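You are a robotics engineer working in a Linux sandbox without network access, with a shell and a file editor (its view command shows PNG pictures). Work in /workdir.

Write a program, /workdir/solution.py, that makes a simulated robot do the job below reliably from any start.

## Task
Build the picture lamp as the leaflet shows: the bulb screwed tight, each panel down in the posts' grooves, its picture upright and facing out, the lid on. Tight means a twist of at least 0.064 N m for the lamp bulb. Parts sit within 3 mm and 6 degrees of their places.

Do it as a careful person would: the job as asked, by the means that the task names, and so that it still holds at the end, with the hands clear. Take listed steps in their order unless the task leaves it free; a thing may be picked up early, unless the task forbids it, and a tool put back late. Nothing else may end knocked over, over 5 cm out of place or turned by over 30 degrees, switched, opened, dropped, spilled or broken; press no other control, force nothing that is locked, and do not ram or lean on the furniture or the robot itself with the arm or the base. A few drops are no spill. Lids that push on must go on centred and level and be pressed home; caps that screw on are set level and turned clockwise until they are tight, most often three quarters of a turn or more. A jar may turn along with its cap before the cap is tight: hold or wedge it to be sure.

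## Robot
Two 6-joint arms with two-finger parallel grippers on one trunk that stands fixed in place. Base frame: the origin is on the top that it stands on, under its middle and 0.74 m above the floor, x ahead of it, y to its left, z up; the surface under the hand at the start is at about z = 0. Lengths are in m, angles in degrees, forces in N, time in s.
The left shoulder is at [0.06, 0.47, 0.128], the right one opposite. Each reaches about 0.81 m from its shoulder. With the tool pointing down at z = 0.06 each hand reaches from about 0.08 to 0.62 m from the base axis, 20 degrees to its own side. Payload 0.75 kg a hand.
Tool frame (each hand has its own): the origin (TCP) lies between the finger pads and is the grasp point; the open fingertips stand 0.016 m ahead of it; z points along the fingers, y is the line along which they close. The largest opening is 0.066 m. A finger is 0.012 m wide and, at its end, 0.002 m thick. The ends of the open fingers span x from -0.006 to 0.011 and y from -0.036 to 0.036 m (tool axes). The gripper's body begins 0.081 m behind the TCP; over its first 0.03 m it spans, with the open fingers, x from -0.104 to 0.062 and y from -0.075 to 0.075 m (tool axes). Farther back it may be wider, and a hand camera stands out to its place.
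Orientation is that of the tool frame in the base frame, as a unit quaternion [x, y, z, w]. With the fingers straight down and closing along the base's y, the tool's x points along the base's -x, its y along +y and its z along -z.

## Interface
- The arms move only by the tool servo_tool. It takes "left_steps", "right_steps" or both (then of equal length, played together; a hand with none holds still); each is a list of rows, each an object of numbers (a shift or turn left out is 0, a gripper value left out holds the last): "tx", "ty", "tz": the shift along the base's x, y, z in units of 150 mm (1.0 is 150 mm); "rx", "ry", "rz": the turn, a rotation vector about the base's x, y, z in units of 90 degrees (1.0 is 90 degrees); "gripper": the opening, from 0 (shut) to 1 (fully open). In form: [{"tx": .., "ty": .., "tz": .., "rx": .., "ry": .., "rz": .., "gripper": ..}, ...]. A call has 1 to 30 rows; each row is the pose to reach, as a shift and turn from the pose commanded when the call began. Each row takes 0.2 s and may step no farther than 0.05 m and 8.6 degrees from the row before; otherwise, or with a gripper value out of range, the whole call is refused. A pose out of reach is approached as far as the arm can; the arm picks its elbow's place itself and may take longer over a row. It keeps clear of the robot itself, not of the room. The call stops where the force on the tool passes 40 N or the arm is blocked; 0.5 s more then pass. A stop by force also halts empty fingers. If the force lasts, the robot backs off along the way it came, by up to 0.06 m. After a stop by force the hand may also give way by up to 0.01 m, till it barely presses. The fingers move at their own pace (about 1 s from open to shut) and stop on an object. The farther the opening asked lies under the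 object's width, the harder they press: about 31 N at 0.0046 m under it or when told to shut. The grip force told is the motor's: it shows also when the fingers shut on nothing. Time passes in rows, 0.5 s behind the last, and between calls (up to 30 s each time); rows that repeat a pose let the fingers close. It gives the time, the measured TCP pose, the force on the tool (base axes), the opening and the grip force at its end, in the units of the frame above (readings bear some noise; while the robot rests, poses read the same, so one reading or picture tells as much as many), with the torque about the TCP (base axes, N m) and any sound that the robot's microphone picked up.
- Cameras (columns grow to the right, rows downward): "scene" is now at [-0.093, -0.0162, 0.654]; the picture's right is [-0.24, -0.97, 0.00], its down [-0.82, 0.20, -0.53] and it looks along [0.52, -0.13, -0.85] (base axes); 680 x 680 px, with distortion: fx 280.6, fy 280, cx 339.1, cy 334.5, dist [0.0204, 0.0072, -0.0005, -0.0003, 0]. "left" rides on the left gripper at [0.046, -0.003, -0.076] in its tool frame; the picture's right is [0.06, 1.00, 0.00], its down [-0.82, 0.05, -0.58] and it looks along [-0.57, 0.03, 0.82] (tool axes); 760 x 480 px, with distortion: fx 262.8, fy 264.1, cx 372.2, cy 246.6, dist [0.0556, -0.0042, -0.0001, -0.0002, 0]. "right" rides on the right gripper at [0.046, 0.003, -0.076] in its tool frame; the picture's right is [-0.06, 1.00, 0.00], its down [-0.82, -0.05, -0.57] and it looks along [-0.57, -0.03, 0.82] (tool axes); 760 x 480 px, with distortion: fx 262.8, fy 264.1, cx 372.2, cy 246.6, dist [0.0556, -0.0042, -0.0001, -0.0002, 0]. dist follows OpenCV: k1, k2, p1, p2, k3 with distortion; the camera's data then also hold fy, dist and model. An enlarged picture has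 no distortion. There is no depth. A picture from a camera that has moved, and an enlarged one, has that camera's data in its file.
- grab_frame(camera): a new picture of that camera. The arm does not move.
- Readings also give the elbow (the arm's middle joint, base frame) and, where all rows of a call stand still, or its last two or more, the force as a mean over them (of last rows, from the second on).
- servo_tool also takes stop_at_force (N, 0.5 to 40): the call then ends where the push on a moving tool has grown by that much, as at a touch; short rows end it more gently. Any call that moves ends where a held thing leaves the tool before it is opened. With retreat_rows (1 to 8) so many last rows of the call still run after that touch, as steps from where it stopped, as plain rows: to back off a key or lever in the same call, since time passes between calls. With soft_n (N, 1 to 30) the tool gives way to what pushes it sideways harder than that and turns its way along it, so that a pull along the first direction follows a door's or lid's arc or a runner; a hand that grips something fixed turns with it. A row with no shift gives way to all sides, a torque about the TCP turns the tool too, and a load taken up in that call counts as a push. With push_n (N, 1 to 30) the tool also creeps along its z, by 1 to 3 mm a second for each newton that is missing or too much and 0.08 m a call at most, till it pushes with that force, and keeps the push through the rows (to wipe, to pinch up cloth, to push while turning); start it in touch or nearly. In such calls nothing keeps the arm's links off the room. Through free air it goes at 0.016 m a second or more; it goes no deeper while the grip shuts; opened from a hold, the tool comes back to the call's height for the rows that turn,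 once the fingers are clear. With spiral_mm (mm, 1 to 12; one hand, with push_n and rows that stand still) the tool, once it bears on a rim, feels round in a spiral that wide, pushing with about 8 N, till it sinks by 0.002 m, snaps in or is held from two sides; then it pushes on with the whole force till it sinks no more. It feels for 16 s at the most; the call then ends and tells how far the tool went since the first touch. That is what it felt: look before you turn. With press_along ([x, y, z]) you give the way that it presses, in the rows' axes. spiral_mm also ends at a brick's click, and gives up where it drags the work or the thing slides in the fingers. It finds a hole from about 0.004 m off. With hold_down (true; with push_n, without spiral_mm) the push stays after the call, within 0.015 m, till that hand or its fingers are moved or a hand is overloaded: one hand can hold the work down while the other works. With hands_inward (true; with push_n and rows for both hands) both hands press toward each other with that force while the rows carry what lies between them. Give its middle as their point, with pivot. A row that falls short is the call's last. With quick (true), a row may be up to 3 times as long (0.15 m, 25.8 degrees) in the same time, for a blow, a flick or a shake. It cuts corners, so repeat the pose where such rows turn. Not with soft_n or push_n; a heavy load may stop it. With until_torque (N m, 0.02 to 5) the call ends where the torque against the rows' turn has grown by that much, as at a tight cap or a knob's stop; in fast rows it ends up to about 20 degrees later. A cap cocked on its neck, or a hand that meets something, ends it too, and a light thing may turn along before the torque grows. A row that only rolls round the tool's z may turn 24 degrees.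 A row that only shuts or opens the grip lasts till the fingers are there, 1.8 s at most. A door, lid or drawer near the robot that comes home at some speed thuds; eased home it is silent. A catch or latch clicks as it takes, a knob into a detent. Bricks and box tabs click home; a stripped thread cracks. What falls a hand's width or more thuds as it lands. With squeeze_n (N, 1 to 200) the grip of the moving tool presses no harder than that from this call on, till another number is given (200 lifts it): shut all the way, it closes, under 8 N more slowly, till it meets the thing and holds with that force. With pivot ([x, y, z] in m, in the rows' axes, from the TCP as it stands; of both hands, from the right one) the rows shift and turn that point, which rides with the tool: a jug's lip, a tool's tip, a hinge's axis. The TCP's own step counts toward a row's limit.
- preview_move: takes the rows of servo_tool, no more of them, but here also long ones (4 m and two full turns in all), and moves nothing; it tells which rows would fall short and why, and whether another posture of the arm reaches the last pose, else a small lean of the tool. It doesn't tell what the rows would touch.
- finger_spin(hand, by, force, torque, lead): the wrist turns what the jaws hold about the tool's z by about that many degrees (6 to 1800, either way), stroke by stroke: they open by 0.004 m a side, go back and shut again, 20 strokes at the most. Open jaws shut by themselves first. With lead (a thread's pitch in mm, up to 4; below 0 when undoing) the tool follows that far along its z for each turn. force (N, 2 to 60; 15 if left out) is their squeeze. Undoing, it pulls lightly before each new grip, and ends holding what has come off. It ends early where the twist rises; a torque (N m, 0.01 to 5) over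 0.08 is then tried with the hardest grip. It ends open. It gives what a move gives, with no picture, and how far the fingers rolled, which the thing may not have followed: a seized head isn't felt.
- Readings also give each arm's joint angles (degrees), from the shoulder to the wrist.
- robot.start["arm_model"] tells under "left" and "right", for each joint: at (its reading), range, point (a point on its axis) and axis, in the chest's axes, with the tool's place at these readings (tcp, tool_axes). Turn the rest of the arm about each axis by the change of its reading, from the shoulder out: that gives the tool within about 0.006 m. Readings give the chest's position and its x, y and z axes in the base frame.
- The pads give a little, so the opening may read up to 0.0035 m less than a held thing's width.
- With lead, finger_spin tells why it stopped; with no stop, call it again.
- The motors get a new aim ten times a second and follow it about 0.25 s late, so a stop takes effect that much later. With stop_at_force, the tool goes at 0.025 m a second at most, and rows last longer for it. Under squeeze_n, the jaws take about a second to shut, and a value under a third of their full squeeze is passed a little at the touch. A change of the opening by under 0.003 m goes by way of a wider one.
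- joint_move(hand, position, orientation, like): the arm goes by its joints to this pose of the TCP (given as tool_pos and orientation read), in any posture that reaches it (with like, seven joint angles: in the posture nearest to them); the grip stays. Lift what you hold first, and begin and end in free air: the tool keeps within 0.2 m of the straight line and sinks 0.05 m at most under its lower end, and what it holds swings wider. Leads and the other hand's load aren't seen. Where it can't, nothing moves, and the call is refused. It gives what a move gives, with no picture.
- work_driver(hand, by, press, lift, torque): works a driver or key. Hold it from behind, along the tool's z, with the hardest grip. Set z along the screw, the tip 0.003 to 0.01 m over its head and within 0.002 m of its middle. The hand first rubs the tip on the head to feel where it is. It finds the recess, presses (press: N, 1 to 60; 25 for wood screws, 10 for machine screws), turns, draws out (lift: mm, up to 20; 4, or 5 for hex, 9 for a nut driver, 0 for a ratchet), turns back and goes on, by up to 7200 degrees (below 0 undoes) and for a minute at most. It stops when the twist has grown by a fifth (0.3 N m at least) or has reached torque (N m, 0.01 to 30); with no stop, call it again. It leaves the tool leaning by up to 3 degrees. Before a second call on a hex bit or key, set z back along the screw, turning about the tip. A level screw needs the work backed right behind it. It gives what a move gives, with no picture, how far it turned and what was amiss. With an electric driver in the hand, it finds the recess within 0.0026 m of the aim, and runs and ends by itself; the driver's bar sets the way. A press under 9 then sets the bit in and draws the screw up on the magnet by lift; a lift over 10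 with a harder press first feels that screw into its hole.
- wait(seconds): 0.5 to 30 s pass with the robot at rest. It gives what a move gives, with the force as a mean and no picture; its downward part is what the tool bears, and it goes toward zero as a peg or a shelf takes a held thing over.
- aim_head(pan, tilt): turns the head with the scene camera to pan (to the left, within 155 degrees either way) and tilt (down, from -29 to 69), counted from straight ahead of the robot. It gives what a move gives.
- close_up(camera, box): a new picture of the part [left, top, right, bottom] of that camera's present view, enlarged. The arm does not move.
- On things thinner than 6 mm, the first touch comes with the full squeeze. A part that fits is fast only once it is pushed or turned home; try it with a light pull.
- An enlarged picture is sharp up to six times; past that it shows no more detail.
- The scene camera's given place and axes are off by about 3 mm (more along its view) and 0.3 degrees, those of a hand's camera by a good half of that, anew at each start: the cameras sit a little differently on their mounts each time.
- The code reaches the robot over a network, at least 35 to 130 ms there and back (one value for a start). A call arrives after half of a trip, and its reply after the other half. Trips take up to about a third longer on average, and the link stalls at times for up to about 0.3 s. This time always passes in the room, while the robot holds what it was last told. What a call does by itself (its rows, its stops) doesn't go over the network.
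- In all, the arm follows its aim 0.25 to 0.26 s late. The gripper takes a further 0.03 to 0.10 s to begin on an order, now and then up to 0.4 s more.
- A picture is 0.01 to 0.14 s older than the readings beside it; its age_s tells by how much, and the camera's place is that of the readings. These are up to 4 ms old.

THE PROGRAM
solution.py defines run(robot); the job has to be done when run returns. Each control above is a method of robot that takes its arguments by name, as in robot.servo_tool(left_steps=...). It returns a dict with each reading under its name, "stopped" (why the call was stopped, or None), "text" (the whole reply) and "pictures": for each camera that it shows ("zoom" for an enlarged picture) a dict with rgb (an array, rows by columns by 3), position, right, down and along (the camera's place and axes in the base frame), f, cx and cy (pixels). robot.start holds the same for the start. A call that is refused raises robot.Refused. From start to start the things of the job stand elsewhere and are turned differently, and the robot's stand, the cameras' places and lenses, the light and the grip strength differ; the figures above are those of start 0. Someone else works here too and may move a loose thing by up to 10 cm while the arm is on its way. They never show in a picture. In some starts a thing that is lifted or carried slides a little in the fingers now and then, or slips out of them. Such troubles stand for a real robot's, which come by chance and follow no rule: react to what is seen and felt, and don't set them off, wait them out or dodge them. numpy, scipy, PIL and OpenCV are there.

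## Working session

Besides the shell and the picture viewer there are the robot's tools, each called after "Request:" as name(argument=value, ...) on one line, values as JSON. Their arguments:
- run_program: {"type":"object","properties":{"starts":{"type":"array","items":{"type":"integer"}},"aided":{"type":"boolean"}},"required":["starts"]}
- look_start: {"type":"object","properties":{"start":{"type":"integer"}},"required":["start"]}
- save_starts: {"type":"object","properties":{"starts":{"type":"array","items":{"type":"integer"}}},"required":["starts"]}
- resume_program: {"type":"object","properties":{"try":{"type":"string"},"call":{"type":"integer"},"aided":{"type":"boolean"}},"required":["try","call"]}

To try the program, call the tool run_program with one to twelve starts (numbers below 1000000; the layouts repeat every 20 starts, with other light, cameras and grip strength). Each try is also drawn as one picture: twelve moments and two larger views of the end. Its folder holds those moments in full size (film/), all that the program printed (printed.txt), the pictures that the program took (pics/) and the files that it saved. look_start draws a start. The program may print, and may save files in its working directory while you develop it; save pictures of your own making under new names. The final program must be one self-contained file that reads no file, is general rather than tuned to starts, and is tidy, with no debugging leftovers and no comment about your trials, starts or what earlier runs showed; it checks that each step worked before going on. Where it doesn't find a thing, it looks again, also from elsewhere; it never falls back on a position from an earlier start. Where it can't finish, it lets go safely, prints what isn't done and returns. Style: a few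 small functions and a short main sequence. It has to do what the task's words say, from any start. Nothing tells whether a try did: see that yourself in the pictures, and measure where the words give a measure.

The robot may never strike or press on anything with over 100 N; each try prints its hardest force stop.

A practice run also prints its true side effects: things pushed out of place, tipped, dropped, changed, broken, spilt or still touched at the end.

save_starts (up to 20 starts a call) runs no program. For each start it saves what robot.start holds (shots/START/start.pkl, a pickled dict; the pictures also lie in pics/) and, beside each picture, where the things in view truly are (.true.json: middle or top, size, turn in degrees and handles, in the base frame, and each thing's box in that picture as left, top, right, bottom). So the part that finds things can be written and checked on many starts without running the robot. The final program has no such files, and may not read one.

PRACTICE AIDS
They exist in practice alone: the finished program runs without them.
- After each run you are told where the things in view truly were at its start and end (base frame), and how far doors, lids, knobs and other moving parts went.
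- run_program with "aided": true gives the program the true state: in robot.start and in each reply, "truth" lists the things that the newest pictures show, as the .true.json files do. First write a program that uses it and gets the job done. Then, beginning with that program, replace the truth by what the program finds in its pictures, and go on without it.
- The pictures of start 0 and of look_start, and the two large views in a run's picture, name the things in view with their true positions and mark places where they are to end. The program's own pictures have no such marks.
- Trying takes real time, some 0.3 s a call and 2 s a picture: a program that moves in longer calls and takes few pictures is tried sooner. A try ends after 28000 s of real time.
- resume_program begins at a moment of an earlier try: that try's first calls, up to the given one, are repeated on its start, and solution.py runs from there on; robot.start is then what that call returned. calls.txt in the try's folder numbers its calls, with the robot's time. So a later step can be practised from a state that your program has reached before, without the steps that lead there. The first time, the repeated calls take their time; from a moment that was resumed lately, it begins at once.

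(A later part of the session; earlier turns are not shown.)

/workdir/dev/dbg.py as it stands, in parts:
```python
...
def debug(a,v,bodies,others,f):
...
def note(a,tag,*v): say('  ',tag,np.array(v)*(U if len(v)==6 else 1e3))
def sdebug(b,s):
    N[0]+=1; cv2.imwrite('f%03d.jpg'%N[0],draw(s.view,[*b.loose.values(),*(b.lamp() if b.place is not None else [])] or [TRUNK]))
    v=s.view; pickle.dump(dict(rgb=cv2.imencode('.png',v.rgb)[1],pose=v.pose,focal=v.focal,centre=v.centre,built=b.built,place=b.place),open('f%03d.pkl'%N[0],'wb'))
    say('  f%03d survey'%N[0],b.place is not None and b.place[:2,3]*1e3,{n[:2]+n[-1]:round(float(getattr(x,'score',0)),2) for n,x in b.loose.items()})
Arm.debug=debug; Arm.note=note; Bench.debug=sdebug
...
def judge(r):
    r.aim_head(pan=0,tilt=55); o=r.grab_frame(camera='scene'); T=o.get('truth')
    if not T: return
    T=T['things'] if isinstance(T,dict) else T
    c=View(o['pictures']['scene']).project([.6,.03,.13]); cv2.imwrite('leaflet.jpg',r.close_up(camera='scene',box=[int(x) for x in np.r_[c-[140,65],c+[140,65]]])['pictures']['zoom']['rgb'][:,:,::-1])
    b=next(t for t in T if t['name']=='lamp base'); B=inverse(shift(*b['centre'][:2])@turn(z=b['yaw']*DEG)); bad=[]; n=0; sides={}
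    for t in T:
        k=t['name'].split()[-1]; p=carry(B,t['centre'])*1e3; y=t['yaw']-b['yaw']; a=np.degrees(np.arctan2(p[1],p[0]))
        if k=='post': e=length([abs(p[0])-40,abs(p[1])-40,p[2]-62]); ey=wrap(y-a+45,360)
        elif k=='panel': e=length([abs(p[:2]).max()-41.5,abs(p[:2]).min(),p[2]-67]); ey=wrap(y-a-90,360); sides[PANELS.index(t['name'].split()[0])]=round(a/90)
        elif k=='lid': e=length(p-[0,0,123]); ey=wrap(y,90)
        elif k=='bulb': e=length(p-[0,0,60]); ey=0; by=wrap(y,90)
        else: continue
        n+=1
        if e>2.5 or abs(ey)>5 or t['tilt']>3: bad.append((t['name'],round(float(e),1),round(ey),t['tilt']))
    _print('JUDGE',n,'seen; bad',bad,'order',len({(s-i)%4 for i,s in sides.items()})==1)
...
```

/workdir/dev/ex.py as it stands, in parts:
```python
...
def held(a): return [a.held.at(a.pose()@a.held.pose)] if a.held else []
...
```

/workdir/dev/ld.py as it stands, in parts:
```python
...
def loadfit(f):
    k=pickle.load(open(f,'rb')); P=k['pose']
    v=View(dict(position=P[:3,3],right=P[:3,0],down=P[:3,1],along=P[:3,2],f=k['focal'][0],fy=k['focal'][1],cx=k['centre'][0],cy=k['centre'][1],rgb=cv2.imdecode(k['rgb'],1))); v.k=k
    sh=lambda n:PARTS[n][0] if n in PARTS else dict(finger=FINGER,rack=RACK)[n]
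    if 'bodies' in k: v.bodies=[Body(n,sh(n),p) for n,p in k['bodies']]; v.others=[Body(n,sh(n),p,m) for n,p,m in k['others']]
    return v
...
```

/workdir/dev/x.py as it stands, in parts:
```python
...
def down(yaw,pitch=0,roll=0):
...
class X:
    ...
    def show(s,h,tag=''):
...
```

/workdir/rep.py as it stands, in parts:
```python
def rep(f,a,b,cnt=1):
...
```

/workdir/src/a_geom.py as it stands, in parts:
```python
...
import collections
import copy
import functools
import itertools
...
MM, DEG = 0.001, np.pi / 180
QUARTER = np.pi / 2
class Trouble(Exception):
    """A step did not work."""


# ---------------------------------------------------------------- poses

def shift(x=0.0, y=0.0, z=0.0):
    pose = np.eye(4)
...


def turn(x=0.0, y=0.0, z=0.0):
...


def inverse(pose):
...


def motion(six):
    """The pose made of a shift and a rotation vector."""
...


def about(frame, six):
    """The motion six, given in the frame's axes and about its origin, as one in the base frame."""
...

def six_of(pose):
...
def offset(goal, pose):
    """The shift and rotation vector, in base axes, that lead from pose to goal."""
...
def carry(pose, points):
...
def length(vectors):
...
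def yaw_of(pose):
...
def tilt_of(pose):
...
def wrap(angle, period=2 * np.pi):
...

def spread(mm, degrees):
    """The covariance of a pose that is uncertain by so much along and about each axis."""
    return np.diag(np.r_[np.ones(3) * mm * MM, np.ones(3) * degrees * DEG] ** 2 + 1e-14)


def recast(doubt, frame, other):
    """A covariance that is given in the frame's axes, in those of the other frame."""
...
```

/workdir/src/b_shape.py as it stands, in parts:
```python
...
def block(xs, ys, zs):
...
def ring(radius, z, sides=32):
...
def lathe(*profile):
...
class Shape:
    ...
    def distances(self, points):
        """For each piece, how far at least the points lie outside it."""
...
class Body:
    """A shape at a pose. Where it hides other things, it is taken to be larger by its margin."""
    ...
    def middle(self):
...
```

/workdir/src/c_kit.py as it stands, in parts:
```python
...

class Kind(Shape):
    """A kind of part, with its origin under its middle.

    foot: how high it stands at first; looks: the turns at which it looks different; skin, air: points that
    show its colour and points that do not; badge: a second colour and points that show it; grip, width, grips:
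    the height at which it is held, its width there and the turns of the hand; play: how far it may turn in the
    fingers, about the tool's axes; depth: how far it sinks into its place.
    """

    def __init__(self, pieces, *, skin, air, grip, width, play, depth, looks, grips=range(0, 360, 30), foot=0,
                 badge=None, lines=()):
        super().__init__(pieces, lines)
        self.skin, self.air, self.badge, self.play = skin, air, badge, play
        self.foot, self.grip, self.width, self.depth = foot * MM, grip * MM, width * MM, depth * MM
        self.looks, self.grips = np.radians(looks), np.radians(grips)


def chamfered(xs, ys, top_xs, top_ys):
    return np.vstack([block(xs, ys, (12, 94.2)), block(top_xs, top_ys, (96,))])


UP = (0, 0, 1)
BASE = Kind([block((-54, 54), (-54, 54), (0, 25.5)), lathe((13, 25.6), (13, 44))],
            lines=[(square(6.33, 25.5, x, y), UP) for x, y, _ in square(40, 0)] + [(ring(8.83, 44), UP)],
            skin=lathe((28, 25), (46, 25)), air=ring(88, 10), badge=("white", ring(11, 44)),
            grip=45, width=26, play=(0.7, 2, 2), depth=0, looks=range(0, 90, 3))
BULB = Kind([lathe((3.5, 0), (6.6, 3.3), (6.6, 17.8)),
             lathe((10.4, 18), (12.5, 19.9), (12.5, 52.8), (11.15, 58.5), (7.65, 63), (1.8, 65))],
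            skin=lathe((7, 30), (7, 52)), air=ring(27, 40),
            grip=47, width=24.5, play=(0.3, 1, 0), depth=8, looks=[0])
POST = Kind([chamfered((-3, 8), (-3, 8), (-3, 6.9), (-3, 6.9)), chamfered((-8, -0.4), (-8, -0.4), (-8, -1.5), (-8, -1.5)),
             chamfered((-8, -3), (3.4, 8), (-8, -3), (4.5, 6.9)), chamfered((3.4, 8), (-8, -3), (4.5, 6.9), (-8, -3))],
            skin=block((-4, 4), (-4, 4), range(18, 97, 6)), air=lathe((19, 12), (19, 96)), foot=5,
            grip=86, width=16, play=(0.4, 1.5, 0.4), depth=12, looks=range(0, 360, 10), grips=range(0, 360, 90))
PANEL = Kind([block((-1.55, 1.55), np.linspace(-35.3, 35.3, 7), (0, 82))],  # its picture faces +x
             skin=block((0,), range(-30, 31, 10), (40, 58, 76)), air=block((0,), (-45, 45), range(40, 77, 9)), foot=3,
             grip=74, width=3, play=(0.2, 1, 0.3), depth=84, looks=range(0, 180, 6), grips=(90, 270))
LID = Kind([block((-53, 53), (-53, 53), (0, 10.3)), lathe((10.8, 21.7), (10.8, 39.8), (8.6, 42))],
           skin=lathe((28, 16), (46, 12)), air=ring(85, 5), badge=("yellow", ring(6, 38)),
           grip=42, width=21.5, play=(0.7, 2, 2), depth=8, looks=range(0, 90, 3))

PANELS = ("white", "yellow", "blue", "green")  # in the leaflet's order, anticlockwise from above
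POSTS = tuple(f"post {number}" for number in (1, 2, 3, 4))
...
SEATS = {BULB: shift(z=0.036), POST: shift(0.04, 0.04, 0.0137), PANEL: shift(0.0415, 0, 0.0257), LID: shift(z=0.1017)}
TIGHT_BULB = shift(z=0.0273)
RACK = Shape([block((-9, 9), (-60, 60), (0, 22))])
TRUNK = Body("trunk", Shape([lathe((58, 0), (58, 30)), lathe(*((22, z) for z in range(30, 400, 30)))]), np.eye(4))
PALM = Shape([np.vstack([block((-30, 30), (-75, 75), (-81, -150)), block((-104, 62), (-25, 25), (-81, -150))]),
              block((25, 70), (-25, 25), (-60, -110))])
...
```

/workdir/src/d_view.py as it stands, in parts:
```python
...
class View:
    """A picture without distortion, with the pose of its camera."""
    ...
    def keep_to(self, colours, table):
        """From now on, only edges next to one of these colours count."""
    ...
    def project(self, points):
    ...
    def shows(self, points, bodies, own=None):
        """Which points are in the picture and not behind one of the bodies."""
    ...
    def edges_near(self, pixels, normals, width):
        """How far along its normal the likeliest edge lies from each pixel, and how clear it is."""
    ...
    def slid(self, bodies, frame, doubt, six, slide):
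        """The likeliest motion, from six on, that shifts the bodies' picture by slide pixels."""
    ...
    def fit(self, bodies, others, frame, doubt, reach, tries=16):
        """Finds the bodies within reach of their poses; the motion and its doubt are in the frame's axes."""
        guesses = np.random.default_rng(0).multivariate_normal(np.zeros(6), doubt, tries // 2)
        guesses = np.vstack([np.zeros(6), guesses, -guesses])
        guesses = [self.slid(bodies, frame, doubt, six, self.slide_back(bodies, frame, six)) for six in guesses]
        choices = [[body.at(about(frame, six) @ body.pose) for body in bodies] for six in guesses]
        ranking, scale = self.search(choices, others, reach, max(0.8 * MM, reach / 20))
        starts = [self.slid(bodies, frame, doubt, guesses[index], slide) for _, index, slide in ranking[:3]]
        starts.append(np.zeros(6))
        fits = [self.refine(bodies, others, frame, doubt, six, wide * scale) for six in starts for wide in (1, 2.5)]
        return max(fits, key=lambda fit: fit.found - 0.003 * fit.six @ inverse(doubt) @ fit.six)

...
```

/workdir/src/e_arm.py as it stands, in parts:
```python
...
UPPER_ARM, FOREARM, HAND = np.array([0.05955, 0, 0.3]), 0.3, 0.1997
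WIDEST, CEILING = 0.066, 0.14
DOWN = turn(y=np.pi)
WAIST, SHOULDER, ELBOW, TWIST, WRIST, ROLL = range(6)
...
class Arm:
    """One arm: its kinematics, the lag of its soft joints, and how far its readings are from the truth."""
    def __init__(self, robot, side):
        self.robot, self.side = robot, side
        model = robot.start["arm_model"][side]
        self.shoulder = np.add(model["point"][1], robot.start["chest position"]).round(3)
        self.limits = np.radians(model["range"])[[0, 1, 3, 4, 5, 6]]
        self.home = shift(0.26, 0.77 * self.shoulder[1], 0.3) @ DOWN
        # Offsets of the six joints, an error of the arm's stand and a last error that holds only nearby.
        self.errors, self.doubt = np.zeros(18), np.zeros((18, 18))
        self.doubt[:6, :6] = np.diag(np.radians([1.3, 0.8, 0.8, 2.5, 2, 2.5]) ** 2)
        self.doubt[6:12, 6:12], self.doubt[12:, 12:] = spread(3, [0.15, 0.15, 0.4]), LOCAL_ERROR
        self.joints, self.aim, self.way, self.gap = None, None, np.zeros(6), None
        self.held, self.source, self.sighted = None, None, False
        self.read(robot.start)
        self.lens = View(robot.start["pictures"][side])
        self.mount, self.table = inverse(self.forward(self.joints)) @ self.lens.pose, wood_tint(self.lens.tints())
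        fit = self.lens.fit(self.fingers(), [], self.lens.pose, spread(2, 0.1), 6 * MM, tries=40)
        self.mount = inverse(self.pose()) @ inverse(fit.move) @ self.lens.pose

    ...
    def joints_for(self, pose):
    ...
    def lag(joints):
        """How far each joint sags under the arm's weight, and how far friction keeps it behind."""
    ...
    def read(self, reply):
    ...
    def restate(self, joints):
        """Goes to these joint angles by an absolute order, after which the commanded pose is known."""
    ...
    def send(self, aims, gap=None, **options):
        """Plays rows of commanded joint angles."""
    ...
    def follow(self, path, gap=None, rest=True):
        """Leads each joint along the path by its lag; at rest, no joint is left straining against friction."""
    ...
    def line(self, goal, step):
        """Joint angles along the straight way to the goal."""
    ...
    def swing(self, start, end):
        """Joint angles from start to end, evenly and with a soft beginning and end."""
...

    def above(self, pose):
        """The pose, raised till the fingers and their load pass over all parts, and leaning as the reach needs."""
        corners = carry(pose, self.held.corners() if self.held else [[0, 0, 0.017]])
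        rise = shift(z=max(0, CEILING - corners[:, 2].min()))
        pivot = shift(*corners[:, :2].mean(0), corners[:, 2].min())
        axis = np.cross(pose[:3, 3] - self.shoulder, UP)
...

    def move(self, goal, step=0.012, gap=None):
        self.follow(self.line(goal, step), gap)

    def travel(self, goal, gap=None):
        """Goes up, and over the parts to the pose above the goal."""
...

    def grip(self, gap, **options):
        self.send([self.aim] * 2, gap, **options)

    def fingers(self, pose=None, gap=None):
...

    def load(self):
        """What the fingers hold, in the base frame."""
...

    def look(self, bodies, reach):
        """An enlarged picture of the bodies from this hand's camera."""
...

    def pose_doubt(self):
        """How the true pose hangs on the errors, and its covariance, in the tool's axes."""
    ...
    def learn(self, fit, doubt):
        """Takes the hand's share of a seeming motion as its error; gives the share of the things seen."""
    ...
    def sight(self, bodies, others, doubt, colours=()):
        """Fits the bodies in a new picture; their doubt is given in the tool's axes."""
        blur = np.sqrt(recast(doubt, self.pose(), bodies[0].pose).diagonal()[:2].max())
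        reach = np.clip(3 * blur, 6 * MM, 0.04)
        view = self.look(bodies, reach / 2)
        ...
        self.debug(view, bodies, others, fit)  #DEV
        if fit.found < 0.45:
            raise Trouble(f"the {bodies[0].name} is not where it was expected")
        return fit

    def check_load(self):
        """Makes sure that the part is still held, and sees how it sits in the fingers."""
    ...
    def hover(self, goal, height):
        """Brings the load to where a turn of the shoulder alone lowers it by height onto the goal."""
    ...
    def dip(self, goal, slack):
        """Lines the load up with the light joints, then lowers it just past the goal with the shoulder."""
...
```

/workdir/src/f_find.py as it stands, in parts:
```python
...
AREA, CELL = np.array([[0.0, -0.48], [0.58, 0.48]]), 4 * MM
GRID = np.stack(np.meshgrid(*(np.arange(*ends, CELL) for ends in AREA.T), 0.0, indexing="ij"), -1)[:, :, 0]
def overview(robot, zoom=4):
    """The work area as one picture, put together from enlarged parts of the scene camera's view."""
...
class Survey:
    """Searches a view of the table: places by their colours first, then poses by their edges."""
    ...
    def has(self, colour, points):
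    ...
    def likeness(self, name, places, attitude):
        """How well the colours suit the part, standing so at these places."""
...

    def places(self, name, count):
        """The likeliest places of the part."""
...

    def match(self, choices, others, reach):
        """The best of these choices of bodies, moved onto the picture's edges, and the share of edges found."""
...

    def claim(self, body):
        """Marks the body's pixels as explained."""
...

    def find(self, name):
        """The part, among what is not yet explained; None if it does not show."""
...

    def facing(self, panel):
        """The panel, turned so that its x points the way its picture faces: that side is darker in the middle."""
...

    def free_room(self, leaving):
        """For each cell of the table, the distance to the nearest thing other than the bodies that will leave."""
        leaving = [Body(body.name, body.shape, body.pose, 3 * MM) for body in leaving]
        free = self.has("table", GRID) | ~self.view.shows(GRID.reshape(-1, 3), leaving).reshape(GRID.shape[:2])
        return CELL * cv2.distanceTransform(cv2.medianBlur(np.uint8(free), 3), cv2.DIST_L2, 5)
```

```bash
cd /workdir; cp -r src src_v1; python - <<'E'
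from rep import *
# ---- kit
between('src/c_kit.py','class Kind(Shape):','def chamfered','''class Kind(Shape):
    """A kind of part, with its origin under its middle.

    foot: how high it stands at first; looks: the turns at which it looks different; rolls: those about its own
    axis when it has fallen over; skin, air: points that show its colour and points that do not; badge: a second
    colour and points that show it; grip, width, grips: the height at which it is held, its width there and the
    turns of the hand; play: how far it may turn in the fingers, about the tool's axes; depth: how far it sinks
    into its seat.
    """

    def __init__(self, pieces, *, skin, air, grip, width, play, depth, looks, grips=range(0, 360, 30), rolls=(),
                 foot=0, badge=None, lines=()):
        super().__init__(pieces, lines)
        self.skin, self.air, self.badge, self.play = skin, air, badge, play
        self.grip, self.width, self.depth, self.grips = grip * MM, width * MM, depth * MM, np.radians(grips)
        self.opening = self.width + 0.018
        self.standing = [shift(z=foot * MM) @ turn(z=yaw * DEG) for yaw in looks]
        flat = shift(z=self.width / 2) @ turn(y=QUARTER) @ shift(z=-skin[:, 2].mean() * MM)
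        self.lying = [turn(z=yaw * DEG) @ flat @ turn(z=roll * DEG) for yaw in range(0, 360, 4) for roll in rolls]


''')
rep('src/c_kit.py','depth=8, looks=[0])','depth=8, looks=[0], rolls=[0])')
between('src/c_kit.py','POST = Kind','PANEL = Kind','''POST = Kind([chamfered((-3, 8), (-3, 8), (-3, 6.9), (-3, 6.9)),
             chamfered((-8, -0.4), (-8, -0.4), (-8, -1.5), (-8, -1.5)),
             chamfered((-8, -3), (3.4, 8), (-8, -3), (4.5, 6.9)),
             chamfered((3.4, 8), (-8, -3), (4.5, 6.9), (-8, -3))],
            skin=block((-4, 4), (-4, 4), range(18, 97, 6)), air=lathe((19, 12), (19, 96)), foot=5,
            grip=86, width=16, play=(0.4, 1.5, 0.4), depth=12,
            looks=range(0, 360, 10), grips=range(0, 360, 90), rolls=range(0, 360, 90))
''')
between('src/c_kit.py','PANELS = (','SEATS = ','''PANELS = ["white panel", "yellow panel", "blue panel", "green panel"]  # as in the leaflet, anticlockwise from above
PARTS = {"base": (BASE, "red"), "bulb": (BULB, "white"), "post": (POST, "red"), "lid": (LID, "red"),
         **{name: (PANEL, name.split()[0]) for name in PANELS}}
''')
# ---- survey
between('src/f_find.py','    def places(self','    def match(','''    def places(self, name, attitudes, count=5):
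        """The likeliest places of the part in one of these attitudes."""
        kind, colour = PARTS[name]
        places = GRID[self.has(colour, GRID[..., None, :] + carry(attitudes[0], kind.skin[::5] * MM)).mean(-1) > 0.1]
        some = attitudes[::len(attitudes) // 13 + 1]
        score = np.max([self.likeness(name, places, attitude) for attitude in some], axis=0)
        for _ in range(count):
            if score.max(initial=0) > 0.2:
                yield places[score.argmax()]
                score[length(places - places[score.argmax()]) < 0.025] = 0

''')
between('src/f_find.py','    def find(self','    def facing(','''    def find(self, name, fallen=False, doubted=()):
        """The part, among what is not yet explained; None if it does not show. Doubted poses come last."""
        kind, finds = PARTS[name][0], []
        for attitudes in [kind.standing, kind.lying] if fallen and kind.lying else [kind.standing]:
            for place in self.places(name, attitudes, 3 if kind is POST else 5):
                body, found = self.match([[Body(name, kind, shift(*place) @ pose)] for pose in attitudes], [], 0.01)
                score = found * self.likeness(name, np.zeros(3), body.pose)
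                body.score = score  #DEV
                if score > (0.45 if name in ("white panel", "post") else 0.3):
                    misses = sum(length(other.corners() - body.corners()).max() < 0.02
                                 for other in doubted if other.name == name)
                    finds.append((score * 0.7 ** misses, body))
        if not finds:
            return None
        best = max(finds, key=lambda find: find[0])[1]
        self.claim(best)
        return self.facing(best) if kind is PANEL else best

''')
open('src/f_find.py','a').write('')
between('src/f_find.py','    def free_room(',None,'''    def free_room(self, leaving):
        """For each cell of the table, the distance to the nearest thing other than the bodies that will leave."""
        leaving = [Body(body.name, body.shape, body.pose, 3 * MM) for body in leaving]
        free = self.has("table", GRID) | ~self.view.shows(GRID.reshape(-1, 3), leaving).reshape(GRID.shape[:2])
        return CELL * cv2.distanceTransform(cv2.medianBlur(np.uint8(free), 3), cv2.DIST_L2, 5)

    def cards(self):
        """Points on fences around the large white patches: the leaflets that stand on the table."""
        white = cv2.morphologyEx(np.uint8(self.has("white", GRID)), cv2.MORPH_OPEN, np.ones((3, 3)))
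        fences = np.zeros_like(white)
        for outline in cv2.findContours(white, cv2.RETR_EXTERNAL, cv2.CHAIN_APPROX_SIMPLE)[0]:
            if cv2.contourArea(outline) * CELL ** 2 > 0.005:
                cv2.polylines(fences, [cv2.convexHull(outline)], True, 1)
        return np.vstack([GRID[fences > 0] + [0, 0, height] for height in (0.05, 0.1, 0.15, 0.2)])


''')
# ---- arm
rep('src/e_arm.py','WIDEST, CEILING = 0.066, 0.14\n','WIDEST = 0.066\nOVER_PARTS, OVER_CARDS = 0.14, 0.225\n')
rep('src/e_arm.py','shift(0.26, 0.77 * self.shoulder[1], 0.3) @ DOWN','shift(0.22, 0.7 * self.shoulder[1], 0.31) @ DOWN')
rep('src/e_arm.py','spread(3, [0.15, 0.15, 0.4])','spread([7, 7, 3], [0.15, 0.15, 0.5])')
rep('src/e_arm.py','self.held, self.source, self.sighted = None, None, False\n','self.held, self.source, self.sighted, self.obstacles = None, None, False, TRUNK.corners()\n')
between('src/e_arm.py','    def above(self','    def move(self','''    def above(self, pose, level=OVER_PARTS):
        """The pose, raised till the hand and its load are over the level, and leaning as the reach needs."""
        corners = np.vstack([body.corners() for body in self.hand(pose, 0)])
        lowest = corners[:, 2].min()
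        pivot = shift(*corners[corners[:, 2] < lowest + 0.02, :2].mean(0), lowest)
        axis = np.cross(pose[:3, 3] - self.shoulder, UP)
        for lean in np.arange(15) * 3 * DEG:
            raised = shift(z=max(0, level - lowest)) @ about(pivot, np.r_[0, 0, 0, axis / length(axis) * lean]) @ pose
            if self.joints_for(raised)[ELBOW] > 38 * DEG:
                break
        return raised

    def hand(self, pose, gap):
        """The bodies of the hand at this pose, and its load."""
        return [Body("palm", PALM, pose), *self.fingers(pose, gap), *self.load(pose)]

    def clearance(self, pose, gap, points):
        near = points[length(points - pose[:3, 3]) < 0.22]
        return min(body.shape.distances(carry(inverse(body.pose), near)).min(initial=1) for body in self.hand(pose, gap))

''')
between('src/e_arm.py','    def travel(self','    def grip(self','''    def routes(self, start, end):
        """Ways from start to end: low or over the leaflets, with the wrist's roll on the way, first or last."""
        high = [self.joints_for(self.above(self.pose(joints), OVER_CARDS)) for joints in (start, end)]
        for first, last in [(start, end)] + [high] * (min(map(self.room, high)) > 0):
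            roll = np.eye(6)[ROLL] * (last - first)
            for between in (first, first + roll, last - roll):
                stops = [start, first, between, last, end]
                yield [joints for a, b in zip(stops, stops[1:]) if length(b - a) > 1e-3 for joints in self.swing(a, b)] or [end]

    def travel(self, goal, gap=None):
        """Goes up, and to the pose above the goal by a way that keeps clear of the trunk and the leaflets."""
        up, end = self.line(self.above(self.pose()), 0.02), self.joints_for(self.above(goal))
        if self.room(end) < -4 * DEG:
            raise Trouble(f"the {self.side} arm does not reach there")
        end = np.clip(end, *(self.limits + [2 * DEG, -2 * DEG]).T)

        def clear(path):
            return min(self.clearance(self.pose(joints), gap or self.gap, self.obstacles) for joints in path)

        enough = min(0.03, clear([up[-1], end]) - 2 * MM)
        route = max(self.routes(up[-1], end), key=lambda path: min(enough, clear(path)))
        self.follow(up, rest=False)
        self.follow(route, gap)
        if abs(self.joints - end).max() > 2 * DEG:
            self.restate(end)

''')
between('src/e_arm.py','    def load(self','    def look(self','''    def load(self, pose=None):
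        """What the fingers hold, in the base frame."""
        return [self.held.at((self.pose() if pose is None else pose) @ self.held.pose)] if self.held else []

''')
between('src/e_arm.py','        reach = np.clip(3 * blur','        if fit.found < 0.45','''        best = None
        for wide, enough in ((1, 0.68), (2, 0.55), (4, 0)):
            reach = min(np.clip(3 * blur, 6 * MM, 0.04) * (1 + wide) / 2, 0.06)
            view = self.look(bodies, reach / 2)
            if colours:
                view.keep_to(colours, self.table)
            tries = 120 if wide > 1 else 16 if reach < 0.012 else 40
            fit = view.fit(bodies, [*others, *self.fingers()], self.pose(), wide ** 2 * doubt, reach, tries)
            self.debug(view, bodies, others, fit)  #DEV
            if best is None or fit.found > max(best.found + 0.05, 0.55):
                best = fit
            if best.found > enough:
                break
''')
rep('src/e_arm.py','''        if fit.found < 0.45:
            raise Trouble(f"the {bodies[0].name} is not where it was expected")
        return fit''','''        if best.found < 0.45:
            raise Missing(f"the {bodies[0].name} is not where it was expected")
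        return best''')
rep('src/a_geom.py','''    """A step did not work."""
''','''    """A step did not work."""


class Missing(Trouble):
    """A thing does not show where it was expected."""
''')
# more diverse starts
rep('src/d_view.py','''        starts = [self.slid(bodies, frame, doubt, guesses[index], slide) for _, index, slide in ranking[:3]]
''','''        picked = ranking[:2]
        for entry in ranking:
            if len(picked) < 3 + tries // 30 and all(length(entry[2] - other[2]) > 2 * scale for other in picked):
                picked.append(entry)
        starts = [self.slid(bodies, frame, doubt, guesses[index], slide) for _, index, slide in picked]
''')
E
cat > src/g_bench.py <<'E'
# ---------------------------------------------------------------- the bench

RESTING = spread([2, 2, 0.3], [0.1, 0.1, 1])
SURVEYED = spread([4, 4, 2], [1, 1, 2])
NEARBY = spread(1.5, 0.6)
SEATED = spread([0.25, 0.25, 2], [0.5, 0.5, 1])
Plan = collections.namedtuple("Plan", "cost arm grip goal")


class Bench:
    """The two arms, the lamp as far as it is built, and the parts that are still loose."""

    def __init__(self, robot):
        self.robot, self.arms = robot, [Arm(robot, side) for side in ("left", "right")]
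        self.place, self.doubt = None, None  # of the lamp
        self.built, self.pending = [part("base", np.eye(4))], None  # seated or on its way, in the lamp's frame
        self.loose, self.doubted, self.room = [], [], None
        self.screwed, self.twists = 0.0, []  # how far the bulb was turned, and against what twists

    def lamp(self, place=None):
        return [body.at((self.place if place is None else place) @ body.pose) for body in self.built]

    def seats(self, kind):
        return [body.pose for body in self.built if body.shape is kind]

    def at_hand(self, name):
        """The leftmost loose part of this name; None if there is none."""
        return max((body for body in self.loose if body.name == name), key=lambda body: body.pose[1, 3], default=None)

    def views(self):
        """Views of the table: from the head, then from either hand."""
        for arm in self.arms:
            arm.rest()
        for pan, tilt in ((0, 62), (25, 50)):
            self.robot.aim_head(pan=pan, tilt=tilt)
            yield overview(self.robot)
        for arm in self.arms:
            arm.travel(shift(0.25, 0.35 * arm.shoulder[1], 0.31) @ DOWN)
            view = View(self.robot.grab_frame(camera=arm.side)["pictures"][arm.side])
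            view.pose = arm.pose() @ arm.mount
            arm.rest()
            yield view

    def find_lamp(self, survey):
        if len(self.built) == 1:
            base = survey.find("base")
            if base or self.place is None:
                return base and base.pose
        choices = [self.lamp(self.place @ turn(z=yaw)) for yaw in np.radians(range(-45, 45, 3))]
        base, found = survey.match(choices, [], 0.13)
        if len(self.built) > 2:
            place = max((base.pose @ pose for pose in around(np.eye(4))), key=lambda place: survey.suits(self.lamp(place)))
            base, found = survey.match([self.lamp(place)], [], 0.01)
        if found < 0.4:
            return None
        for body in self.lamp(base.pose):
            survey.claim(body)
        return base.pose

    def survey(self, needed=()):
        """Finds the lamp and the loose parts anew, and looks on from elsewhere till it and the needed ones show."""
        missing, again = ["base", "lid", *PANELS, *["post"] * 4, "bulb"], self.place is not None
        for body in self.built + [arm.held for arm in self.arms if arm.held]:
            missing.remove(body.name)
        self.loose, seen = [], False
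        for number, view in enumerate(self.views()):
            survey = Survey(view)
            place = self.find_lamp(survey)
            if place is not None and not seen:
                self.place, self.doubt, seen = shift(*place[:2, 3]) @ turn(z=yaw_of(place)), RESTING, True
                self.room = survey.free_room(self.lamp())
            for body in self.loose:
                survey.claim(body)
            for name in list(missing):
                if body := survey.find(name, again, self.doubted):
                    self.loose.append(body)
                    missing.remove(name)
            if number == 0:
                for arm in self.arms:
                    arm.obstacles = np.vstack([TRUNK.corners(), survey.cards()])
            self.debug(survey)  #DEV
            if seen and all(map(self.at_hand, needed)):
                return
        raise Trouble(f"the {next(name for name in needed if not self.at_hand(name)) if seen else 'base'} is nowhere to be seen")

    def sight_lamp(self, arm, others=()):
        """Sees where the lamp is, and with that where the hand truly is."""
        doubt = arm.pose_doubt()[1] + recast(self.doubt, self.place, arm.pose())
        fit = arm.sight(self.lamp(), [*others, *arm.load()], doubt)
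        self.place, self.doubt = arm.learn(fit, doubt) @ self.place, RESTING

    def inspect(self, arm, others=(), turns=(0, -30, 30, -60, 60)):
        """Looks at the lamp aslant, from the arm's own side or turned from there by one of these degrees."""
        x, y = self.place[:2, 3] - arm.shoulder[:2]
        poses = [arm.above(shift(*self.place[:2, 3], height) @ turn(z=np.arctan2(y, x) + angle * DEG) @ DOWN @ shift(0.08))
                 for height in (0.18, 0.245) for angle in turns]
        arm.travel(min(poses, key=lambda pose: max(0.6, awkwardness(arm, pose, WIDEST))), WIDEST)
        self.sight_lamp(arm, others)

    def call(self, arm):
        """Gives the middle of the table to this arm. A new arm first learns its errors from the lamp."""
        for other in self.arms:
            if other is not arm:
                other.rest()
        if not arm.sighted:
            self.inspect(arm)
            self.inspect(arm, turns=np.sign(arm.shoulder[1]) * np.array([80, 50, -50, -80]))
            arm.sighted = True

    def plan(self, body, goals, grips=None):
        """The hand, the grip and the index of the goal with which the body is best carried; None if there is none."""
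        kind, plans = body.shape, []
        others = [other for other in self.loose if other is not body] + ([] if kind is BASE else self.lamp())
        points = np.vstack([NOTHING, *(other.corners() for other in others)])
        for arm, grip in itertools.product(self.arms, grips or grips_for(body)):
            start = body.pose @ grip
            cost = 15 * (1 + start[2, 2]) + sum(awkwardness(arm, shift(z=height) @ start, kind.opening, points)
                                                for height in (0, 0.045))
            for index, goal in enumerate(goals):
                if cost < min((plan.cost for plan in plans), default=np.inf):
                    ends = [shift(z=height) @ goal @ grip for height in (0, kind.depth + 0.01)]
                    plans.append(Plan(cost + sum(awkwardness(arm, end, kind.opening, points) for end in ends),
                                      arm, grip, index))
        return min((plan for plan in plans if plan.cost < np.inf), key=lambda plan: plan.cost, default=None)

E
python - <<'E'
from rep import *
s=open('src_v1/g_bench.py').read(); open('src/g_bench.py','a').write(s[s.index('    def work_spot'):s.index('def grips_on')]+'''def grips_on(height, yaws, leans=(0, -12, 12, -24, 24), back=0):
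    """Poses of the tool, in a part's frame, with the pads' middle line through its axis at that height."""
    return [shift(z=height) @ turn(z=yaw) @ DOWN @ turn(y=lean * DEG) @ shift(-2.5 * MM, 0, -back)
            for lean in leans for yaw in yaws]


def grips_for(body):
    """The ways to hold the body. One that has fallen over is taken aslant, with the very tips of the fingers."""
    kind = body.shape
    if tilt_of(body.pose) < 45 * DEG:
        return grips_on(kind.grip, kind.grips)
    level = np.arctan2(body.pose[2, 1], body.pose[2, 0])
    level = level if kind is BULB else level - wrap(level, QUARTER)
    return grips_on(kind.grip - 5 * MM, (level, level + np.pi), (-56, 56, -64, 64, -72, 72), 0.02 - kind.width / 2)


def awkwardness(arm, pose, gap, parts=NOTHING):
    """What it costs to have the hand at this pose: near the arm's limits, points of parts, or tall things."""
    room = arm.room(arm.joints_for(pose))
    clear = min(arm.clearance(pose, gap, parts), carry(pose, PALM.corners)[:, 2].min()) if room > 0 else 0
    if clear <= 0:
        return np.inf
    shares = np.array([room / (20 * DEG), clear / 0.02, arm.clearance(pose, gap, arm.obstacles) / 0.035])
    return np.maximum(0, 1 - shares) ** 2 @ [2, 3, 2]


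''')
rep('src/e_arm.py','    def grip(self','''    def rest(self):
        if length(offset(self.home, self.pose())[:3]) > 0.05:
            self.travel(self.home)

    def grip(self''')
rep('src/c_kit.py','UP = (0, 0, 1)\n','''def part(name, pose, margin=0.7 * MM):
    return Body(name, PARTS[name][0], pose, margin)


UP, NOTHING = (0, 0, 1), np.zeros((0, 3))
''')
rep('src/a_geom.py','def spread(','''def around(pose, count=4):
    return [turn(z=2 * np.pi * index / count) @ pose for index in range(count)]


def spread(''')
rep('src/f_find.py','    def places(self','''    def suits(self, bodies):
        """How well the colours and the edges suit these bodies together."""
        points, normals = self.view.outline(bodies)
        miss, clear = self.view.edges_near(self.view.project(points), normals, 2)
        panels = [self.has(PARTS[body.name][1], carry(body.pose, PANEL.skin * MM)).mean()
                  for body in bodies if body.shape is PANEL]
        return np.mean(clear * (abs(miss) < 2)) + sum(panels)

    def places(self''')
E
cat > src/h_steps.py <<'E'
# ---------------------------------------------------------------- handling

def approach(bench, body, plan):
    """Brings the open hand over the body, looking at it from above and from near by; gives its pose."""
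    arm, grip, kind = plan.arm, plan.grip, body.shape
    others = [other for other in bench.loose + bench.lamp() if not np.allclose(other.pose, body.pose)]
    colours = [PARTS[body.name][1], *(kind.badge or ())[:1]]
    first = body.pose @ grip
    if kind is PANEL:  # from straight above, only its edge would show
        others.append(Body("rack", RACK, body.pose))
        first = min((first @ shift(y=side) for side in (-0.045, 0.045)), key=lambda pose: abs(pose[0, 3] - 0.25))
    arm.travel(shift(z=0.05) @ first, min(WIDEST, kind.width + 0.04))
    doubt = arm.pose_doubt()[1] + recast(SURVEYED, body.pose, arm.pose())
    body = body.at(arm.sight([body], others, doubt, colours).move @ body.pose)
    arm.move(shift(z=0.045) @ body.pose @ grip, gap=kind.opening)
    return arm.sight([body], others, recast(NEARBY, body.pose, arm.pose()), colours).move @ body.pose


def pick(bench, body, plan):
    """Grips the body and lifts it clear."""
    arm, grip, kind = plan.arm, plan.grip, body.shape
    bench.doubted.append(body)
    pose = approach(bench, body, plan)
    for _ in range(3):
        arm.move(pose @ grip, 7 * MM)
        if length(offset(pose @ grip, arm.pose())[:3] * [1, 1, 0.5]) < 1.5 * MM:
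            break
    arm.grip(0)
    if not max(kind.width / 4, kind.width - 4 * MM) < arm.gap < kind.width + 2 * MM:
        raise Trouble(f"the fingers did not get the {body.name}")
    miss = six_of(inverse(arm.pose()) @ pose @ grip)
    arm.held, arm.source = body.at(motion(miss * [1, 0, 1, 0, 1, 0]) @ inverse(grip)), pose
    bench.doubted.pop()
    bench.loose = [other for other in bench.loose if other is not body]
    arm.follow(arm.line(shift(z=0.035) @ arm.pose(), 8 * MM), rest=False)


def lower(arm, goal, height, step):
    """Lowers the load to this height over the goal; gives the height at which it stays."""
    arm.move(shift(z=height) @ goal @ inverse(arm.held.pose), step)
    return arm.load()[0].pose[2, 3] - goal[2, 3]


def release(arm):
    """Takes the strain off the arm, opens the fingers and draws them up."""
    arm.follow([arm.joints])
    arm.grip(arm.held.shape.opening)
    arm.held = None
    arm.follow(arm.line(shift(z=0.035) @ arm.pose(), 8 * MM), rest=False)


def set_down(arm, goal):
    """Stands the load at the goal and lets go; gives the pose in which it was left."""
    arm.travel(goal @ inverse(arm.held.pose))
    with contextlib.suppress(Missing):
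        arm.check_load()
    lower(arm, goal, 0.025, 0.015)
    lower(arm, goal, -6 * MM, 4 * MM)
    pose = arm.load()[0].pose
    release(arm)
    return pose


def line_up(bench, arm, mouth):
    """Carries the load over the mouth of its seat by sight. The lid hides the lamp, so it looks from beside it."""
    kind, pose = arm.held.shape, bench.place @ mouth @ inverse(arm.held.pose)
    if kind is LID:
        pose = min((arm.above(pose @ shift(-0.015, side)) for side in (-0.115, 0.115)),
                   key=lambda pose: awkwardness(arm, pose, arm.gap))
    arm.travel(pose)
    arm.check_load()
    bench.sight_lamp(arm)
    if kind is LID:
        arm.travel(bench.place @ mouth @ inverse(arm.held.pose))
    arm.hover(bench.place @ mouth, 0.013 if kind is PANEL else 0.008)
    arm.check_load()
    if kind is not LID:
        bench.sight_lamp(arm)


def insert(bench, arm, seat):
    """Lowers the load into its seat. Where it sticks, it is lifted and aimed anew, at last a little aside."""
    name, kind = arm.held.name, arm.held.shape
    bench.pending = part(name, seat)
    for aside in [(0, 0)] * 3 + list(ring(1.2 * MM, 0, 4)[:, :2]):
        mouth = seat @ shift(*aside, kind.depth)
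        line_up(bench, arm, mouth)
        arm.dip(bench.place @ mouth, 0.6 * MM if kind is PANEL else 0.9 * MM)
        height = lower(arm, bench.place @ seat, kind.depth - 0.013, 3 * MM)
        arm.note("entered", height)  #DEV
        if height < max(kind.depth / 2, kind.depth - 5 * MM):
            for enough in (3 * MM, 0.015):
                height = lower(arm, bench.place @ seat, -6 * MM, 5 * MM)
                arm.note("pressed", height)  #DEV
                if height < enough:
                    return release(arm)
    raise Trouble(f"the {name} does not go in")


def settle(bench, arm):
    """Looks whether the pending part sits in its seat. If so it counts as built; if it shows askew, as loose."""
    body = part(bench.pending.name, bench.place @ bench.pending.pose, 3 * MM)
    bench.call(arm)
    bench.inspect(arm, [body])
    body.pose = bench.place @ bench.pending.pose
    try:
        pose = arm.sight([body], bench.lamp(), recast(SEATED, body.pose, arm.pose())).move @ body.pose
    except Missing:
        return False
    error = inverse(body.pose) @ pose
    arm.note("seated", *six_of(error))  #DEV
    if error[2, 3] > 4 * MM or tilt_of(error) > (2.5 if body.shape is LID else 5) * DEG:
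        bench.loose.append(body.at(pose))
        return False
    bench.loose = [other for other in bench.loose if length(other.middle() - body.middle()) > 0.02]
    bench.built, bench.pending = [*bench.built, bench.pending], None
    return True


def fetch(bench, name, seats):
    """Has a hand hold the part; gives the arm and the handiest of these seats."""
    goals = [bench.place @ seat for seat in seats]
    for arm in bench.arms:
        if arm.held:
            costs = [awkwardness(arm, goal @ inverse(arm.held.pose), arm.gap) for goal in goals]
            if min(costs) < 6:
                return arm, seats[np.argmin(costs)]
            set_down(arm, arm.source)
    if not bench.at_hand(name):
        bench.survey([name])
    plan = bench.plan(bench.at_hand(name), goals)
    if plan is None:
        set_out(bench)
        raise Trouble(f"no hand could bring the {name} to the lamp")
    bench.call(plan.arm)
    pick(bench, bench.at_hand(name), plan)
    return plan.arm, seats[plan.goal]


def build_in(bench, name, seats):
    """Puts the part into one of these seats, unless an earlier attempt has left it there, and sees that it sits."""
    if bench.pending and not any(arm.held for arm in bench.arms) and settle(bench, bench.arm):
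        return
    arm, seat = fetch(bench, name, seats)
    insert(bench, arm, seat)
    if not settle(bench, arm):
        raise Trouble(f"the {name} does not sit right")


# ---------------------------------------------------------------- the steps

STROKE_ROWS, STROKE_STEP = 26, 6 * DEG
PITCH, LOOSE_TURNS = 2.9 * MM, 800 * DEG
WRIST_STIFFNESS, TIGHT_TWIST = 10.4, 0.12  # N m per radian; N m beyond the twist of the free run
ATTEMPTS = 4


def set_out(bench):
    """Stands the base where both arms can work on it."""
    spot = bench.work_spot()
    goals = [spot @ pose for pose in around(np.eye(4))]
    if min(length(offset(goal, bench.place) * [1, 1, 0, 0, 0, 0.06]) for goal in goals) < 0.01:
        return
    height = max([BASE.grip] + [seat[2, 3] + BULB.grip for seat in bench.seats(BULB)])
    plan = bench.plan(bench.lamp()[0], goals, grips_on(height, BASE.grips))
    if plan is None:
        raise Trouble("no hand can move the base")
    bench.call(plan.arm)
    pick(bench, bench.lamp()[0], plan)
    pose = set_down(plan.arm, goals[plan.goal])
    bench.place = shift(*pose[:2, 3]) @ turn(z=yaw_of(pose))
    bench.inspect(plan.arm)


def stroke(bench, arm, path):
    """Turns the gripped bulb along the path, pressing the base onto the table; tells whether the twist has risen."""
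    sag, friction = arm.lag(arm.joints)
    press = np.eye(6)[SHOULDER] * (friction + 0.8 * DEG) + np.eye(6)[ELBOW] * 0.6 * DEG
    aims = list(np.array(path) - path[0] + arm.joints - sag + press)[1:]
    rows = len(aims) // 2 if bench.screwed < LOOSE_TURNS else 2
    for first in range(0, len(aims), rows):
        arm.send(aims[first:first + rows])
        bench.screwed += rows * STROKE_STEP
        bench.twists.append((arm.aim - arm.joints)[ROLL] * WRIST_STIFFNESS)
        arm.note("twist", bench.twists[-1], arm.reply[arm.side + "_torque"][2], arm.reply[arm.side + "_force"][2] / 1e3)  #DEV
        if min(bench.twists[-2:]) > np.median(bench.twists[:16]) + TIGHT_TWIST:
            return True
    return False


def screw_tight(bench):
    """Turns the bulb clockwise, stroke by stroke, till it is tight; then sees that it has gone all the way down."""
    arm, bulb = bench.arm, bench.built[1]

    def poses(first):
        axis = shift(*(bench.place @ bulb.pose)[:3, 3])
        return [axis @ grip for grip in grips_on(BULB.grip, first - STROKE_STEP * np.arange(STROKE_ROWS + 1), [0])]

    start = min(np.radians(range(-180, 180, 15)),
                key=lambda yaw: sum(awkwardness(arm, pose, BULB.opening) for pose in poses(yaw)) - np.sin(yaw))
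    arm.travel(poses(start)[0], BULB.opening)
    for _ in range(12):
        bench.sight_lamp(arm)
        arm.move(poses(start)[0])
        arm.grip(0)
        if arm.gap < BULB.width - 4 * MM:
            raise Trouble("the fingers did not get the bulb")
        path = [arm.joints_for(pose) for pose in poses(start)]
        tight = stroke(bench, arm, path)
        arm.follow([arm.joints])
        arm.grip(BULB.opening)
        bulb.pose = shift(z=max(TIGHT_BULB[2, 3], SEATS[BULB][2, 3] - PITCH * bench.screwed / (2 * np.pi)))
        if tight:
            return check_bulb(bench, arm)
        arm.follow([joints for joints in path[::-1] if joints[ROLL] < arm.joints[ROLL]] or path[:1])
    raise Trouble("the bulb does not come tight")


def check_bulb(bench, arm):
    """A bulb that is cocked in its thread would be tight too, but it would stand high."""
    bench.inspect(arm)
    base, bulb = bench.lamp()[0], part("bulb", bench.place @ TIGHT_BULB)
    pose = arm.sight([bulb], [base], recast(SEATED, bulb.pose, arm.pose())).move @ bulb.pose
    arm.note("seated", *six_of(inverse(bulb.pose) @ pose))  #DEV
    if pose[2, 3] > bulb.pose[2, 3] + 4 * MM:
        raise Trouble("the bulb is stuck above its seat")
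    bench.built[1].pose = TIGHT_BULB


def stand_post(bench):
    """Stands a post in the leftmost free hole, its grooves toward its neighbours."""
    free = [seat for seat in around(SEATS[POST]) if not any(np.allclose(seat, other) for other in bench.seats(POST))]
    post = bench.at_hand("post")
    upright = post and tilt_of(post.pose) < 45 * DEG and not bench.pending
    build_in(bench, "post", [max(free, key=lambda seat: (bench.place @ seat)[1, 3])] if upright else free)


def slide_panel(bench, index):
    """Slides a panel in. The first one takes the side that suits all four best; the others follow it."""
    def cost(first):
        plans = [bench.plan(bench.at_hand(name), [bench.place @ seat])
                 for name, seat in zip(PANELS, around(first)) if bench.at_hand(name)]
        return sum(plan.cost if plan else 1000 for plan in plans)

    if index:
        seats = [around(bench.seats(PANEL)[0])[index]]
    elif bench.arm.held:
        seats = around(SEATS[PANEL])
    else:
        seats = [min(around(SEATS[PANEL]), key=cost)]
    build_in(bench, PANELS[index], seats)


def look_over(bench):
    """Brings the hands up and to rest, and looks over the table."""
    for arm in bench.arms:
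        if arm.held and arm.gap < arm.held.shape.width / 4:
            arm.held = None
        if arm.aim is None:
            arm.restate(arm.joints_for(arm.above(arm.pose(), OVER_CARDS + 0.02)))
        else:
            arm.grip(None if arm.held else min(WIDEST, arm.gap + 0.012))
            arm.travel(arm.pose())
            arm.restate(arm.joints)
        if arm.held and arm.held.shape is BASE:
            set_down(arm, arm.source)
    bench.survey(["bulb", "post", *PANELS, "lid"] if bench.place is None else [])


def persist(bench, step):
    """Tries the step, after each failure from a new look at the table; tells whether it was done."""
    for attempt in range(ATTEMPTS):
        try:
            if attempt and step is not look_over:
                look_over(bench)
            step(bench)
            return True
        except (Trouble, bench.robot.Refused) as trouble:
            print("Trouble:", trouble)
    return False


def clear_hands(bench):
    """Puts back what is still held and takes the hands away."""
    for arm in bench.arms:
        if arm.held:
            set_down(arm, arm.source)
        elif arm.gap < WIDEST - 0.012:
            arm.grip(arm.gap + 0.012)
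        arm.rest()


STEPS = [("finding the parts", look_over),
         ("setting out the base", set_out),
         ("setting the bulb in", lambda bench: build_in(bench, "bulb", around(SEATS[BULB], 12))),
         ("screwing the bulb tight", screw_tight),
         *((f"post {number}", stand_post) for number in (1, 2, 3, 4)),
         *((f"the {name}", functools.partial(slide_panel, index=index)) for index, name in enumerate(PANELS)),
         ("the lid", lambda bench: build_in(bench, "lid", around(SEATS[LID])))]


def run(robot):
    bench = Bench(robot)
    left = list(STEPS)
    while left and persist(bench, left[0][1]):
        left.pop(0)
    persist(bench, clear_hands)
    print("Not done: " + ", ".join(label for label, _ in left) if left else "The lamp is built.")
E
python - <<'E'
from rep import *
rep('src/a_geom.py','import copy\n','import contextlib\nimport copy\n')
rep('src/g_bench.py','''        self.place, self.doubt = None, None  # of the lamp
''','''        self.arm, self.place = None, None  # the arm at work, and the lamp's pose
''')
rep('src/g_bench.py','self.place, self.doubt, seen = shift(*place[:2, 3]) @ turn(z=yaw_of(place)), RESTING, True','self.place, seen = shift(*place[:2, 3]) @ turn(z=yaw_of(place)), True')
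rep('src/g_bench.py','recast(self.doubt, self.place','recast(RESTING, self.place')
rep('src/g_bench.py','self.place, self.doubt = arm.learn(fit, doubt) @ self.place, RESTING','self.place = arm.learn(fit, doubt) @ self.place')
rep('src/g_bench.py','''                other.rest()
''','''                other.rest()
        self.arm = arm
''')
rep('dev/dbg.py',"{n[:2]+n[-1]:round(float(getattr(x,'score',0)),2) for n,x in b.loose.items()}","[x.name[:3]+' %.2f'%x.score+'L'*int(tilt_of(x.pose)>1) for x in b.loose]")
rep('dev/dbg.py',"*b.loose.values()","*b.loose")
rep('dev/dbg.py',"PANELS.index(t['name'].split()[0])","PANELS.index(t['name'].split()[0]+' panel')")
rep('dev/dbg.py',"built=b.built,","built=[(x.name,x.pose) for x in b.built],")
rep('dev/ld.py',"sh=lambda n:PARTS[n][0] if n in PARTS","sh=lambda n:POST if 'post' in n else PARTS[n][0] if n in PARTS")
E
cat t.py
```

```text
import sys,time; sys.path.insert(0,'dev')
from ld import *
class R: start=pickle.load(open('shots/0/start.pkl','rb'))
arms=[Arm(R,s) for s in('left','right')]
for d in sorted(glob.glob('runs/017*')):
    p,T=pickle.load(open(d+'/over.pkl','rb')); p['rgb']=cv2.imread(d+'/over.png')[:,:,::-1]; t0=time.time(); v=View(p).crop(block(*AREA.T,(0,.06)),0)
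    b=Bench.__new__(Bench); b.arms=arms; b.built={'base':np.eye(4)}; b.views=lambda:[v]; b.debug=lambda s:0; b.survey()
    spot=b.work_spot(); f=lambda p:'%s%.1f/%.0f'%(p.arm.side[0],p.cost,180-tilt_of(p.grip)/DEG) if p else 'NONE'
    out=[d[-3:],spot[:2,3]*1e3,round(yaw_of(spot)/DEG),'base',f(b.plan(b.lamp()[0],[spot@q for q in around(np.eye(4))]))]; b.place=spot
    def build_in(b,name,seats):
        p=b.plan(b.loose[name],[b.place@s for s in seats]); out.append(name[:2]+':'+f(p)); b.loose.pop(name); b.built[name]=seats[p.goal if p else 0]
    import ld; ld.build_in=build_in
    for n,s in STEPS[2:3]+STEPS[4:]: s(b)
    print(*out,'%.0fs'%(time.time()-t0))
```

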